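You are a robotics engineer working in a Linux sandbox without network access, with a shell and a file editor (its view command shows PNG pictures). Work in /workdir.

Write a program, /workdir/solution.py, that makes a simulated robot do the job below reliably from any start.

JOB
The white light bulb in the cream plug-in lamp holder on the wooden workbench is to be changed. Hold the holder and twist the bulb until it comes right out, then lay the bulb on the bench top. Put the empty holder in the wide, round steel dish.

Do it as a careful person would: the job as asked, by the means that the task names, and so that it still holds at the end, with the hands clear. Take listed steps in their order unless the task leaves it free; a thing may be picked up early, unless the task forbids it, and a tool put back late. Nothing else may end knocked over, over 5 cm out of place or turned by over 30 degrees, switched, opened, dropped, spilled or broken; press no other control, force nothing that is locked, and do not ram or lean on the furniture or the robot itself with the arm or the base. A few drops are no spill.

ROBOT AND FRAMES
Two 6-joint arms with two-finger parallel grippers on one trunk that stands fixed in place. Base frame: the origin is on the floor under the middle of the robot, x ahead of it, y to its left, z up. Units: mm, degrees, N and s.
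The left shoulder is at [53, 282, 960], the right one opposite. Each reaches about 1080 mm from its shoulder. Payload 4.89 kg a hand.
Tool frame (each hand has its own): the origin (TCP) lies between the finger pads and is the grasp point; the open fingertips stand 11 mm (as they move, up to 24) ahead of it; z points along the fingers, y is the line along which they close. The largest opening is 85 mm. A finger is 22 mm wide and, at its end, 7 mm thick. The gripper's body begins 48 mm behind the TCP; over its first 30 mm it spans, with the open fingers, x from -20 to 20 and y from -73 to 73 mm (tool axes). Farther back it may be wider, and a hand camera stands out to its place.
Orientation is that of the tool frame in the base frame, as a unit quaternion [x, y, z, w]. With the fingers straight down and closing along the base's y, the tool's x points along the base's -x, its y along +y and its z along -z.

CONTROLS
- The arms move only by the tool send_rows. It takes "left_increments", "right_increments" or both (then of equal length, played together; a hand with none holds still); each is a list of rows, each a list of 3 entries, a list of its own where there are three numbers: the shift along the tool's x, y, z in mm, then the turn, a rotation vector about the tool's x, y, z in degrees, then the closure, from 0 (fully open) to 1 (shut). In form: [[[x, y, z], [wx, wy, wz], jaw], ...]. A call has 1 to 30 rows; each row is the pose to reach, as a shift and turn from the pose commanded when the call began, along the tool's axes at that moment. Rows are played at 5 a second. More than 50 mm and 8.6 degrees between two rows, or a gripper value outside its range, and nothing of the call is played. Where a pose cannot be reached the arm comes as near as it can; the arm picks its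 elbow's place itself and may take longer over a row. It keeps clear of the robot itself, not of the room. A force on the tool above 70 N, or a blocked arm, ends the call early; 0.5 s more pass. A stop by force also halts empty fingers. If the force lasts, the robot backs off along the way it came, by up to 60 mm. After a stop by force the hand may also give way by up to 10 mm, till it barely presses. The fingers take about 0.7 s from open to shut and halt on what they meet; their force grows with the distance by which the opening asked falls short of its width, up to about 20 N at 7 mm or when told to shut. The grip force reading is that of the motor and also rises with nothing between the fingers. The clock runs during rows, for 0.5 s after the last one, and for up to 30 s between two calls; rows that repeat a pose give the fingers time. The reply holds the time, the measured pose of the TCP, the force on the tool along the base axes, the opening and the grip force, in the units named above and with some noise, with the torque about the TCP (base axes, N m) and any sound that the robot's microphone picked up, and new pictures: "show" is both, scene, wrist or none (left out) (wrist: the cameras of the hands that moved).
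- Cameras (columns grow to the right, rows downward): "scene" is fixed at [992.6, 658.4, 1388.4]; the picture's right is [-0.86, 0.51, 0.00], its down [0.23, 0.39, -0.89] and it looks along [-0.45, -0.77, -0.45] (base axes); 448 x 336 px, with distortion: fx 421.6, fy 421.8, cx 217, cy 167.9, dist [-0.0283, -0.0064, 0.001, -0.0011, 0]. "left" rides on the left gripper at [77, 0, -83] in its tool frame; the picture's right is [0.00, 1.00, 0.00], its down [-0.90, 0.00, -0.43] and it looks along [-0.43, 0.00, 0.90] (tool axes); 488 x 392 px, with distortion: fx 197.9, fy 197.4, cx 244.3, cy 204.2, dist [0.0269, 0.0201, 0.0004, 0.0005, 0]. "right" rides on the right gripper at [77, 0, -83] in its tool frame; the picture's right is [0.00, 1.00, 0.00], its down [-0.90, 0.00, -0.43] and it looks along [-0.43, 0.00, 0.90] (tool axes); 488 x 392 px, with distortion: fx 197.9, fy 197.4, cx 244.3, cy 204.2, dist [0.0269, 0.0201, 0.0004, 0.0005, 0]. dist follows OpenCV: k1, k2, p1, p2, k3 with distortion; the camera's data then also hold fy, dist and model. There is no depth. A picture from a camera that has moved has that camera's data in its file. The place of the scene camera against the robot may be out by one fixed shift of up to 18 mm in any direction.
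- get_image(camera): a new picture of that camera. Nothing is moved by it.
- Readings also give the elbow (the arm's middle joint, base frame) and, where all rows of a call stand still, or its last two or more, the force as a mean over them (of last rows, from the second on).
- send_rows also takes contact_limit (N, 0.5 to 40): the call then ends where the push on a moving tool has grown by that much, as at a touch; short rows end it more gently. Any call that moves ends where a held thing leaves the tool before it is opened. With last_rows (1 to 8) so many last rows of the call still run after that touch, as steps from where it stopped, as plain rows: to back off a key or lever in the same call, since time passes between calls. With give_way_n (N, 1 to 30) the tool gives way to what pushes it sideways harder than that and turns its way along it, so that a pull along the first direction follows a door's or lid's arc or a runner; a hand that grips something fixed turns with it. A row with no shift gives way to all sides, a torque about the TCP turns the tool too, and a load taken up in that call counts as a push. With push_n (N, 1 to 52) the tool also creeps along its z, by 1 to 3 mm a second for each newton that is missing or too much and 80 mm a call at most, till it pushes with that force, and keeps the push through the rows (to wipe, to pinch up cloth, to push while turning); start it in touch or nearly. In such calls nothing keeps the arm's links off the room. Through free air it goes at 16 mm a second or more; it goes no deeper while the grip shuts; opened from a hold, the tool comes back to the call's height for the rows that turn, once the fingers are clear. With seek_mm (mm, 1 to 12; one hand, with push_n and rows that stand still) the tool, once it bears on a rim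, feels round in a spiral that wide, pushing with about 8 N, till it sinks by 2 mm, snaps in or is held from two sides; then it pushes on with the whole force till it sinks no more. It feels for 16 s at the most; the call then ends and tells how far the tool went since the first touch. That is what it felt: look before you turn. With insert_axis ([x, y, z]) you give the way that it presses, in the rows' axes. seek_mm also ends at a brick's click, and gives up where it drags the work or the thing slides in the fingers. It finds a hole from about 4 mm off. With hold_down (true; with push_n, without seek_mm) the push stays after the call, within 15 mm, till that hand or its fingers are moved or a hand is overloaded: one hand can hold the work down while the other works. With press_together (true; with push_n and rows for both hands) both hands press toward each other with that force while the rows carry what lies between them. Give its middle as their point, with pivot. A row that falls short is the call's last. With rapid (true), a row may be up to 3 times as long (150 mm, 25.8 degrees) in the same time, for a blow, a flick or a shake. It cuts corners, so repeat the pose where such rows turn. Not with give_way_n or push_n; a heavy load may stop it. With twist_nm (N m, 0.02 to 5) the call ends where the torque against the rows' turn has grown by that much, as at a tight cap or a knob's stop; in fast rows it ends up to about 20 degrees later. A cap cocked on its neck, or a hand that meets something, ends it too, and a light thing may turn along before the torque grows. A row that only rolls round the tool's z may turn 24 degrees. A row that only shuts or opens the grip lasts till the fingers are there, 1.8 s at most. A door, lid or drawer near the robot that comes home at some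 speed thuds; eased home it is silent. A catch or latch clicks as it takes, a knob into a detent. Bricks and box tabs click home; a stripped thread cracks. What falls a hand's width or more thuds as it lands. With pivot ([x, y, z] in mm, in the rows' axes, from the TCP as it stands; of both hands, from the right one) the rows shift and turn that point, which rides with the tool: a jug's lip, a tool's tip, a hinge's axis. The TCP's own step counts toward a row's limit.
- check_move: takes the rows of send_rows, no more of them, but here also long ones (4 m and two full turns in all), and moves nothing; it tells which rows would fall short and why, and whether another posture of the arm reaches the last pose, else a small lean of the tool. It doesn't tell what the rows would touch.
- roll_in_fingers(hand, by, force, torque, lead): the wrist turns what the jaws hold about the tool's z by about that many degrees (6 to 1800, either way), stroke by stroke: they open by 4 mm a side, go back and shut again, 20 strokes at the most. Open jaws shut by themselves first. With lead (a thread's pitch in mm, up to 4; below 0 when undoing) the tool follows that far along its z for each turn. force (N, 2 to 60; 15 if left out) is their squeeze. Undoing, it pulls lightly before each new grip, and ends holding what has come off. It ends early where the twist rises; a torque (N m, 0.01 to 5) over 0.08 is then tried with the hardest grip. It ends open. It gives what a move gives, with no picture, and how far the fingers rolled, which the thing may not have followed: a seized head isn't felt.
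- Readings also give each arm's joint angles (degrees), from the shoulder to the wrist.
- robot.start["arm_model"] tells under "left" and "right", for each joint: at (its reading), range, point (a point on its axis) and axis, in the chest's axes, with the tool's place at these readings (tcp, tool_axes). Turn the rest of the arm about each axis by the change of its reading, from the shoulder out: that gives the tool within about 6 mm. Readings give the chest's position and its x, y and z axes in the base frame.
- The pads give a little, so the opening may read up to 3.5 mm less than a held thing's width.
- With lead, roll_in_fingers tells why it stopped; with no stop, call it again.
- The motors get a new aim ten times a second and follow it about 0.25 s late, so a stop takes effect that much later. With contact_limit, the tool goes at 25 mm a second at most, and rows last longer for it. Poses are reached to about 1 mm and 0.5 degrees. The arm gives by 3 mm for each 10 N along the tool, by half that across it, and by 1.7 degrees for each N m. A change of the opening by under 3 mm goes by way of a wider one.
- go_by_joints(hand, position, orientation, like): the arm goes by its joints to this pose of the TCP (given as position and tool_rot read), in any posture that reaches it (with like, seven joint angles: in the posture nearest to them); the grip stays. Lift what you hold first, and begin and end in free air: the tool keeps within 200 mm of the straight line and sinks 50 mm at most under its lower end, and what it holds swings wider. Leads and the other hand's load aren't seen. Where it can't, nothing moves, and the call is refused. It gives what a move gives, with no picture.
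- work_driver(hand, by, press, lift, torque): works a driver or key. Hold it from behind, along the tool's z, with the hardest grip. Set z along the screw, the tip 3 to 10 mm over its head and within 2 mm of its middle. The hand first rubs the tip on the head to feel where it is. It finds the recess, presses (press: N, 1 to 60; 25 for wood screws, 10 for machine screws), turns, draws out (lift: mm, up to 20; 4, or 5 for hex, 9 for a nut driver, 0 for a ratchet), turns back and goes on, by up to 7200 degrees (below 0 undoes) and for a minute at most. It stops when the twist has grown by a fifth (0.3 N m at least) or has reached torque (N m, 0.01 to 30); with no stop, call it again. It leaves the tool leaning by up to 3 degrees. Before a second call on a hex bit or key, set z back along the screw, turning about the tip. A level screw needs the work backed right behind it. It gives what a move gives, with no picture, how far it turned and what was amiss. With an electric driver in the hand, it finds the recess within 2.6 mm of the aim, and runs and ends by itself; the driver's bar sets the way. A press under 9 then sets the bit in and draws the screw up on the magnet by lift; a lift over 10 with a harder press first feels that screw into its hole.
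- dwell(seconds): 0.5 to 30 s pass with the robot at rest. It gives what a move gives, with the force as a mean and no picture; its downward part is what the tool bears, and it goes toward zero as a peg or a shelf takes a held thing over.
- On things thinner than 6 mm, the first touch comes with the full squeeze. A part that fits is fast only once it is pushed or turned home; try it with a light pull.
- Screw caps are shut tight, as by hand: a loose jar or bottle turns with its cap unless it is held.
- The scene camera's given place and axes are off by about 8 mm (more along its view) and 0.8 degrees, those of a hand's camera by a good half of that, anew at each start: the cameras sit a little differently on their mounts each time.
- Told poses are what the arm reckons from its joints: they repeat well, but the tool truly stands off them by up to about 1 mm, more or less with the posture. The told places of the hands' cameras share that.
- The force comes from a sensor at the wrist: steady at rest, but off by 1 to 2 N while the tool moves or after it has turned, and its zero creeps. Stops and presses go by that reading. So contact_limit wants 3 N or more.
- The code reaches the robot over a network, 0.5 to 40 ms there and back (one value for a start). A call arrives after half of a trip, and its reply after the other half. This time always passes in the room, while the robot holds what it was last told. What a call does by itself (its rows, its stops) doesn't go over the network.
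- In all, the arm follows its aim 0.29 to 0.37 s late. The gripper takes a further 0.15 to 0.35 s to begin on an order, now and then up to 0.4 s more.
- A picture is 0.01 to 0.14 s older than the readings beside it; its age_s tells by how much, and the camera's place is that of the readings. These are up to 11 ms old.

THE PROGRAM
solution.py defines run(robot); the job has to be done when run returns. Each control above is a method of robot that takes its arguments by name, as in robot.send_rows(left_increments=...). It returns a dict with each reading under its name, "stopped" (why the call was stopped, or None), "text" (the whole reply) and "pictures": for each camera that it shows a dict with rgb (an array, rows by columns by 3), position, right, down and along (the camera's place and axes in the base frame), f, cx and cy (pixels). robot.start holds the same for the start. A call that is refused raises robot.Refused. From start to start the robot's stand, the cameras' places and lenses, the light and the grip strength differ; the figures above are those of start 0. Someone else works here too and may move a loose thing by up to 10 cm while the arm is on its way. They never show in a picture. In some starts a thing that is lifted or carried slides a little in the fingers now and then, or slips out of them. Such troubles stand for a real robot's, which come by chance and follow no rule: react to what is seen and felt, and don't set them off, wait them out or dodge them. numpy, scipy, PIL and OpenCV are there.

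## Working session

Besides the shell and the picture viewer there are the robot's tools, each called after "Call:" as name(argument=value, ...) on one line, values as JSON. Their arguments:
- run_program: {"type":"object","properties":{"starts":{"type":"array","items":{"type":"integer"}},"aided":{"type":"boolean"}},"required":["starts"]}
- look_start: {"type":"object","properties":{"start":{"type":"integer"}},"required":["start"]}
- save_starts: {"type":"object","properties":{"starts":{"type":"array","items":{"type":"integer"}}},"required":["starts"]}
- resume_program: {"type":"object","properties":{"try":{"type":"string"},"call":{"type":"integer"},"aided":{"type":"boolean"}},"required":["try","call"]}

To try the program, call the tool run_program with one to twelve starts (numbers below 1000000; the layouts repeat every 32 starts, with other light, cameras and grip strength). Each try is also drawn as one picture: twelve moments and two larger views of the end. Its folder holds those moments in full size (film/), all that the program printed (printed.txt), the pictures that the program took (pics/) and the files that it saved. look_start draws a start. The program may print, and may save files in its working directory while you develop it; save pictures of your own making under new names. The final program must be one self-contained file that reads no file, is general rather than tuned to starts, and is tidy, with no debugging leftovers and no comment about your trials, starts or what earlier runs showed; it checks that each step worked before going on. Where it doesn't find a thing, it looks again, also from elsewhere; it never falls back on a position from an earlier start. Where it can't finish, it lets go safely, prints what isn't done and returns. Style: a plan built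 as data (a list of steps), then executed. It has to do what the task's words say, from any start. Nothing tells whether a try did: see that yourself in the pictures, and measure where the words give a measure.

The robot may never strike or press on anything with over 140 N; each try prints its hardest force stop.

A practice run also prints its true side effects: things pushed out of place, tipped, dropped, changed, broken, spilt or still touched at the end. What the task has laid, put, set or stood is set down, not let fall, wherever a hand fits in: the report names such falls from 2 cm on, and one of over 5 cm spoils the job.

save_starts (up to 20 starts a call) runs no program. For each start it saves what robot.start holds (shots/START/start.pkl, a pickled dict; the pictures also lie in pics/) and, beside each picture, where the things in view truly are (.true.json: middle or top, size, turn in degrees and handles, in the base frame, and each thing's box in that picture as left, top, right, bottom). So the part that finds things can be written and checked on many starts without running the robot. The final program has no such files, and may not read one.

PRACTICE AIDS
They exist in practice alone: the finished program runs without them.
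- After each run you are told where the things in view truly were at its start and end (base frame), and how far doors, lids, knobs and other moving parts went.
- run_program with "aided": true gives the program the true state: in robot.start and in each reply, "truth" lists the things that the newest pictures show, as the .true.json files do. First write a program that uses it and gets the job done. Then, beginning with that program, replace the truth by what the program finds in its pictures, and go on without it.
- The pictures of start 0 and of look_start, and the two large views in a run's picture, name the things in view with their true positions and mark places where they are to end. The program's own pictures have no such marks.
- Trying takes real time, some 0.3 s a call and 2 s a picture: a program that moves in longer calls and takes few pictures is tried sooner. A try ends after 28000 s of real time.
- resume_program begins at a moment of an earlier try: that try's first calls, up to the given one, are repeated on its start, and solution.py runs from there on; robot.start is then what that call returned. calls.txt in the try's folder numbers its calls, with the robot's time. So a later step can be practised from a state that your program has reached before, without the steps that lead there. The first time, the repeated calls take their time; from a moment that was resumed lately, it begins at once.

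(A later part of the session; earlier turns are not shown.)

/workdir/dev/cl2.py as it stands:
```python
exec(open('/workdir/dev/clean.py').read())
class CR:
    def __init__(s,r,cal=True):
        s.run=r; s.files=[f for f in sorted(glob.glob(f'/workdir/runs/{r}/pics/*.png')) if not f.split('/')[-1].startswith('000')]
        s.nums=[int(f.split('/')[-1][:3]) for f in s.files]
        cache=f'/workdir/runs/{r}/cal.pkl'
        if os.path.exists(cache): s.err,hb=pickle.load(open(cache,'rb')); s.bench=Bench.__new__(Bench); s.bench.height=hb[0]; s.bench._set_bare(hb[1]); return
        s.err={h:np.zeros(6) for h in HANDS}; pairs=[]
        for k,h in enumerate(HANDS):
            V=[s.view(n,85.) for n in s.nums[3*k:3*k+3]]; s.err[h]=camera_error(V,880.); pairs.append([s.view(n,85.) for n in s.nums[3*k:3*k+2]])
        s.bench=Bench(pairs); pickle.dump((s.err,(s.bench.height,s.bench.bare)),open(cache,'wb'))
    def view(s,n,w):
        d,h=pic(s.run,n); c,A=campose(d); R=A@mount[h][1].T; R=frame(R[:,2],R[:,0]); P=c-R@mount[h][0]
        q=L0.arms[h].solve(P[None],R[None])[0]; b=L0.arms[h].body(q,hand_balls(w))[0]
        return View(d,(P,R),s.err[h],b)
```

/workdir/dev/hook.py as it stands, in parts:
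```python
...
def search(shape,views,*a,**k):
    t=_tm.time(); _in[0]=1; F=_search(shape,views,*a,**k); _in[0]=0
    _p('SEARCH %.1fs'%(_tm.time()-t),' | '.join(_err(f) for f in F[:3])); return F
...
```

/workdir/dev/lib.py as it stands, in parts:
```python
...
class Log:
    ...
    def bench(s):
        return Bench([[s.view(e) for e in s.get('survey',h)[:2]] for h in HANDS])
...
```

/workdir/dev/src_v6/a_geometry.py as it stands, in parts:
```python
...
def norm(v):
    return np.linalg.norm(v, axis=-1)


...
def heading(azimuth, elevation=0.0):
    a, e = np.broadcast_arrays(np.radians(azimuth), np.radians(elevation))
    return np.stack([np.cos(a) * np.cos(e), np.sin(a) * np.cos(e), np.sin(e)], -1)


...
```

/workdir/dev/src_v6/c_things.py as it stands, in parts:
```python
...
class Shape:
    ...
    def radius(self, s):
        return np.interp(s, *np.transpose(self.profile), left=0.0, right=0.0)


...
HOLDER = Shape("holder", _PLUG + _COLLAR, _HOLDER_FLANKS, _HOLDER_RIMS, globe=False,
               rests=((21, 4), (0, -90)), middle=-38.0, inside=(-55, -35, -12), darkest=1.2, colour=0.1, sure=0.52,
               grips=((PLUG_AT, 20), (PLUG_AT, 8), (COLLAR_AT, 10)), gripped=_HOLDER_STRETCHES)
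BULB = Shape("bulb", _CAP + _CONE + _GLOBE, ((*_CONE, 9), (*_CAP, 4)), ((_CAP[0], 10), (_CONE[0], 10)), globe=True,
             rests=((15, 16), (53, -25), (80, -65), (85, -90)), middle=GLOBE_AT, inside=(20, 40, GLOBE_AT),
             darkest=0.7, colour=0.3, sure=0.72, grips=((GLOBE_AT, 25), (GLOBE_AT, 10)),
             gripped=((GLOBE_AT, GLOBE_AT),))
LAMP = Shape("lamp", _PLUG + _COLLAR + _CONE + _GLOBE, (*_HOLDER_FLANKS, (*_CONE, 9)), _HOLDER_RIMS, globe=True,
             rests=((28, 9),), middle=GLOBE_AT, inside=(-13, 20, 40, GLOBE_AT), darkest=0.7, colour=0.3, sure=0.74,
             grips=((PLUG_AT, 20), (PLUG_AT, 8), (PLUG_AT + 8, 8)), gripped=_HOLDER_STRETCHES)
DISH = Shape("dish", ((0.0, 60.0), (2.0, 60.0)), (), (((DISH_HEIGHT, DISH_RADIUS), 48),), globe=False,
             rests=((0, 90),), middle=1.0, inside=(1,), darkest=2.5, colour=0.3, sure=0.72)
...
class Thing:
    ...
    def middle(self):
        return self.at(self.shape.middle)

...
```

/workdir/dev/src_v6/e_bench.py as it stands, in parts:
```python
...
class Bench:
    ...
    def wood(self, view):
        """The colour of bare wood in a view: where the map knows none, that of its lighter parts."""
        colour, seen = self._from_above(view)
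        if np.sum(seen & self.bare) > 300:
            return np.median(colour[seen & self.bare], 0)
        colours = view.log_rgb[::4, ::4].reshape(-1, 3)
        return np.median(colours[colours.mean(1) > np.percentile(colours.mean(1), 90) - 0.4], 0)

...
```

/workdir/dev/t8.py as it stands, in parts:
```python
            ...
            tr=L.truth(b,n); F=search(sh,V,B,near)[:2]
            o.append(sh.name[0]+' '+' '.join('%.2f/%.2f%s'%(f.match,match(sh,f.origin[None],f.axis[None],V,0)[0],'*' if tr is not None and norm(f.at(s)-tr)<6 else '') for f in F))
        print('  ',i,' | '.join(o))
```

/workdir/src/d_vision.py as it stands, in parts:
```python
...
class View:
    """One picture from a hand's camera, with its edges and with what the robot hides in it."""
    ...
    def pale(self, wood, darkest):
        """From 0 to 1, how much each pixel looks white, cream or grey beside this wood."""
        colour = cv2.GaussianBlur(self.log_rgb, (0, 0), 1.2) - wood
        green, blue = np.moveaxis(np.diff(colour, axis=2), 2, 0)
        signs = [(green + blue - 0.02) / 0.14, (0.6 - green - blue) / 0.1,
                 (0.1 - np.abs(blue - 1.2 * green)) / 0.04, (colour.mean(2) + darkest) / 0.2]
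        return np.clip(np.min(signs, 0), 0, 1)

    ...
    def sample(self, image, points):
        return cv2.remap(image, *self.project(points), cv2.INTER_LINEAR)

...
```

View /workdir/dev/m.png

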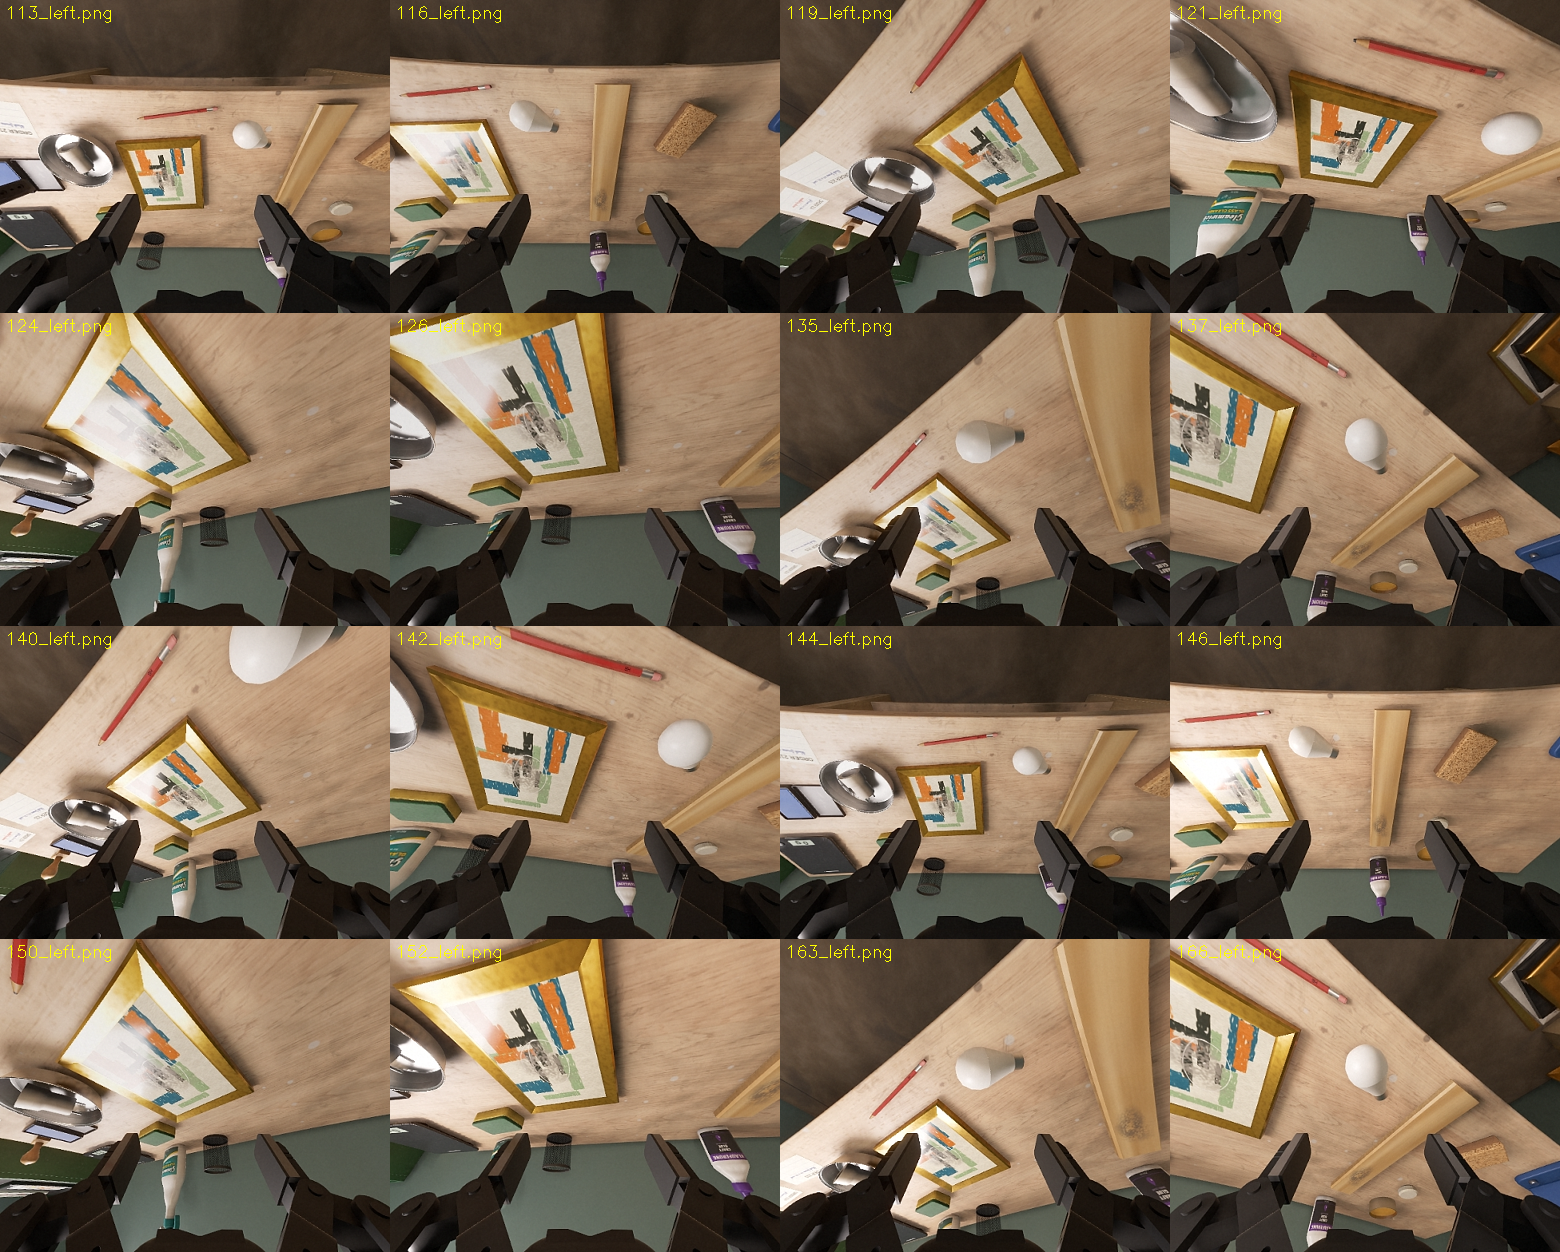

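```bash
cd /workdir; cat > dev/t42.py <<'E'
exec(open('/workdir/dev/cl2.py').read())
np.set_printoptions(precision=2)
for d in sorted(glob.glob('/workdir/runs/03[12]_start*'))[int(sys.argv[1])::2]:
    r=d.split('/')[-1]; C=CR(r); st=int(r.split('start')[1])%32
    X=873 if st in(0,3,6,9,12) else 973 if st in(1,4,7,10,13,15,17) else 923
    ns=[91,94] if '1009' in r else C.nums[-2:]
    V=[C.view(n,59.) for n in ns]
    F=search(HOLDER,V,C.bench,np.array([X-43.,-200,880]),45.)[0]
    around = heading([0, 90, 180, 270]) / 2
    pts=(F.middle()+HOLDER.radius(-38)*around)[None]
    o=[]
    for v in V:
        w=C.bench.wood(v); p=v.sample(v.pale(w,1.2),pts).mean()
        c=v.sample(cv2.GaussianBlur(v.log_rgb,(0,0),1.2),pts)[0].mean(0)-w; g,b=np.diff(c)
        o.append('pale %.2f g+b %.2f b-1.2g %.2f L %.2f'%(p,g+b,b-1.2*g,c.mean()))
    print(r,o,flush=True)
E
python3 dev/t42.py 0 > dev/o0.txt 2>&1 & python3 dev/t42.py 1 > dev/o1.txt 2>&1; wait; cat dev/o0.txt dev/o1.txt | sort
```

```text
031_start160 ['pale 0.88 g+b 0.16 b-1.2g 0.02 L 0.07', 'pale 1.00 g+b 0.23 b-1.2g 0.03 L 0.19']
031_start161 ['pale 0.17 g+b 0.02 b-1.2g 0.02 L -0.26', 'pale 0.42 g+b 0.17 b-1.2g -0.08 L 0.28']
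031_start162 ['pale 0.95 g+b 0.19 b-1.2g 0.03 L 0.10', 'pale 1.00 g+b 0.24 b-1.2g 0.02 L 0.20']
031_start163 ['pale 0.87 g+b 0.15 b-1.2g 0.02 L 0.08', 'pale 1.00 g+b 0.22 b-1.2g 0.03 L 0.18']
031_start164 ['pale 0.46 g+b 0.08 b-1.2g 0.01 L -0.00', 'pale 0.28 g+b 0.06 b-1.2g -0.01 L 0.36']
031_start165 ['pale 0.98 g+b 0.21 b-1.2g 0.03 L 0.13', 'pale 1.00 g+b 0.26 b-1.2g 0.03 L 0.23']
031_start166 ['pale 0.91 g+b 0.18 b-1.2g 0.03 L 0.11', 'pale 1.00 g+b 0.25 b-1.2g 0.03 L 0.22']
031_start167 ['pale 0.24 g+b 0.04 b-1.2g 0.02 L -0.28', 'pale 1.00 g+b 0.22 b-1.2g 0.01 L 0.20']
031_start169 ['pale 0.86 g+b 0.16 b-1.2g 0.01 L 0.10', 'pale 1.00 g+b 0.23 b-1.2g 0.03 L 0.20']
031_start170 ['pale 0.42 g+b 0.08 b-1.2g 0.03 L -0.02', 'pale 1.00 g+b 0.22 b-1.2g -0.02 L 0.31']
031_start174 ['pale 0.92 g+b 0.17 b-1.2g 0.02 L 0.09', 'pale 1.00 g+b 0.24 b-1.2g 0.02 L 0.21']
031_start175 ['pale 0.14 g+b 0.02 b-1.2g 0.02 L -0.29', 'pale 1.00 g+b 0.23 b-1.2g -0.01 L 0.23']
032_start1001 ['pale 0.93 g+b 0.19 b-1.2g 0.01 L 0.11', 'pale 1.00 g+b 0.27 b-1.2g 0.00 L 0.18']
032_start1002 ['pale 0.19 g+b 0.03 b-1.2g 0.02 L -0.26', 'pale 1.00 g+b 0.20 b-1.2g -0.00 L 0.19']
032_start1003 ['pale 0.79 g+b 0.15 b-1.2g 0.03 L -0.02', 'pale 1.00 g+b 0.22 b-1.2g 0.02 L 0.18']
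032_start1004 ['pale 0.92 g+b 0.18 b-1.2g 0.02 L 0.11', 'pale 1.00 g+b 0.26 b-1.2g 0.00 L 0.20']
032_start1005 ['pale 0.44 g+b 0.08 b-1.2g 0.02 L -0.02', 'pale 1.00 g+b 0.25 b-1.2g 0.02 L 0.25']
032_start1006 ['pale 0.94 g+b 0.19 b-1.2g 0.03 L 0.13', 'pale 1.00 g+b 0.25 b-1.2g 0.03 L 0.23']
032_start1007 ['pale 0.16 g+b 0.01 b-1.2g 0.01 L -0.34', 'pale 0.14 g+b 0.03 b-1.2g 0.03 L 0.35']
032_start1008 ['pale 0.84 g+b 0.16 b-1.2g 0.03 L 0.06', 'pale 1.00 g+b 0.22 b-1.2g 0.02 L 0.19']
032_start1009 ['pale 0.18 g+b 0.02 b-1.2g 0.01 L -0.22', 'pale 0.03 g+b 0.02 b-1.2g -0.02 L 0.38']
032_start1010 ['pale 0.88 g+b 0.18 b-1.2g 0.03 L 0.07', 'pale 1.00 g+b 0.23 b-1.2g 0.04 L 0.19']
032_start1011 ['pale 0.89 g+b 0.18 b-1.2g 0.03 L 0.07', 'pale 1.00 g+b 0.24 b-1.2g 0.03 L 0.21']
032_start1012 ['pale 0.94 g+b 0.18 b-1.2g 0.03 L 0.10', 'pale 1.00 g+b 0.23 b-1.2g 0.03 L 0.21']
```

```bash
cd /workdir; cat > dev/t43.py <<'E'
exec(open('/workdir/dev/cl2.py').read())
K=[0]
def pale(self, wood, darkest):
    colour = cv2.GaussianBlur(self.log_rgb, (0, 0), 1.2) - wood
    green, blue = np.moveaxis(np.diff(colour, axis=2), 2, 0); light=colour.mean(2)
    signs = [(green + blue + K[0]*np.maximum(light-0.1,0) - 0.02) / 0.14, (0.6 - green - blue) / 0.1,
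             (0.1 - np.abs(blue - 1.2 * green)) / 0.04, (light + darkest) / 0.2]
    return np.clip(np.min(signs, 0), 0, 1)
View.pale=pale
R=['031_start161','031_start164','032_start1007','032_start1009','031_start160','032_start1003','031_start175','032_start1010']
for r in R[int(sys.argv[1])::2]:
    C=CR(r); st=int(r.split('start')[1])%32
    X=873 if st in(0,3,6,9,12) else 973 if st in(1,4,7,10,13,15,17) else 923
    ns=[91,94] if '1009' in r else C.nums[-2:]
    V=[C.view(n,59.) for n in ns]; Lv=[C.view(n,85.) for n in C.nums[6:8]]; S=[C.view(n,85.) for n in C.nums[0:2]+C.nums[3:5]]
    def rep(F,true):
        t=[f.match for f in F if norm(f.middle()-true)<15]; o=[f.match for f in F if norm(f.middle()-true)>60]
        return '%.2f/%.2f'%(max(t,default=0),max(o,default=0))
    for k in (0,0.5):
        K[0]=k
        print(r,k,'holder in dish',rep(search(HOLDER,V,C.bench,np.array([X-43.,-200,880]),keep=6),np.array([X-43,-200,912])),
          'dish close',rep(search(DISH,V,C.bench,np.array([X-43.,-200,880])),np.array([X-43,-200,881])),
          'bulb(none)',rep(search(BULB,V,C.bench,np.array([X-43.,-200,880])),np.array([0,0,0])),
          'lamp close',rep(search(LAMP,Lv,C.bench,np.array([X,40,880.])),np.array([X+1,42,922])),
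          'survey lamp',rep(search(LAMP,S,C.bench),np.array([X+1,42,922])),'dish',rep(search(DISH,S,C.bench),np.array([X-43,-200,881])),flush=True)
E
python3 dev/t43.py 0 > dev/o0.txt 2>&1 & python3 dev/t43.py 1 > dev/o1.txt 2>&1; wait; cat dev/o0.txt dev/o1.txt
```

```text
031_start161 0 holder in dish 0.62/0.50 dish close 0.94/0.52 bulb(none) 0.00/0.72 lamp close 0.97/0.00 survey lamp 0.80/0.00 dish 1.01/0.50
031_start161 0.5 holder in dish 0.62/0.50 dish close 0.94/0.52 bulb(none) 0.00/0.72 lamp close 0.97/0.00 survey lamp 0.80/0.50 dish 1.01/0.50
032_start1007 0 holder in dish 0.63/0.48 dish close 0.92/0.40 bulb(none) 0.00/0.60 lamp close 0.97/0.00 survey lamp 0.84/0.49 dish 1.00/0.56
032_start1007 0.5 holder in dish 0.66/0.48 dish close 0.95/0.41 bulb(none) 0.00/0.60 lamp close 0.97/0.00 survey lamp 0.84/0.49 dish 1.00/0.56
031_start160 0 holder in dish 0.62/0.55 dish close 1.11/0.00 bulb(none) 0.00/0.72 lamp close 0.98/0.00 survey lamp 0.84/0.55 dish 0.98/0.54
031_start160 0.5 holder in dish 0.62/0.55 dish close 1.11/0.00 bulb(none) 0.00/0.72 lamp close 0.98/0.00 survey lamp 0.84/0.55 dish 0.98/0.54
031_start175 0 holder in dish 0.65/0.48 dish close 0.95/0.58 bulb(none) 0.00/0.66 lamp close 0.95/0.00 survey lamp 0.84/0.51 dish 0.98/0.56
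031_start175 0.5 holder in dish 0.65/0.48 dish close 0.96/0.58 bulb(none) 0.00/0.66 lamp close 0.95/0.52 survey lamp 0.84/0.51 dish 0.98/0.56
031_start164 0 holder in dish 0.60/0.46 dish close 0.90/0.34 bulb(none) 0.00/0.56 lamp close 0.95/0.00 survey lamp 0.79/0.47 dish 0.87/0.57
031_start164 0.5 holder in dish 0.64/0.46 dish close 0.96/0.00 bulb(none) 0.00/0.60 lamp close 0.95/0.00 survey lamp 0.79/0.48 dish 0.87/0.57
032_start1009 0 holder in dish 0.61/0.47 dish close 0.87/0.35 bulb(none) 0.00/0.57 lamp close 0.95/0.00 survey lamp 0.80/0.00 dish 1.01/0.51
032_start1009 0.5 holder in dish 0.65/0.47 dish close 0.91/0.37 bulb(none) 0.00/0.60 lamp close 0.95/0.00 survey lamp 0.80/0.00 dish 1.01/0.51
032_start1003 0 holder in dish 0.70/0.46 dish close 1.10/0.00 bulb(none) 0.00/0.66 lamp close 0.99/0.58 survey lamp 0.85/0.52 dish 1.01/0.55
032_start1003 0.5 holder in dish 0.70/0.46 dish close 1.10/0.00 bulb(none) 0.00/0.66 lamp close 0.99/0.58 survey lamp 0.85/0.52 dish 1.01/0.53
032_start1010 0 holder in dish 0.65/0.50 dish close 1.04/0.00 bulb(none) 0.00/0.65 lamp close 0.97/0.63 survey lamp 0.85/0.50 dish 1.03/0.51
032_start1010 0.5 holder in dish 0.65/0.50 dish close 1.04/0.00 bulb(none) 0.00/0.65 lamp close 0.97/0.63 survey lamp 0.85/0.50 dish 1.03/0.51
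```

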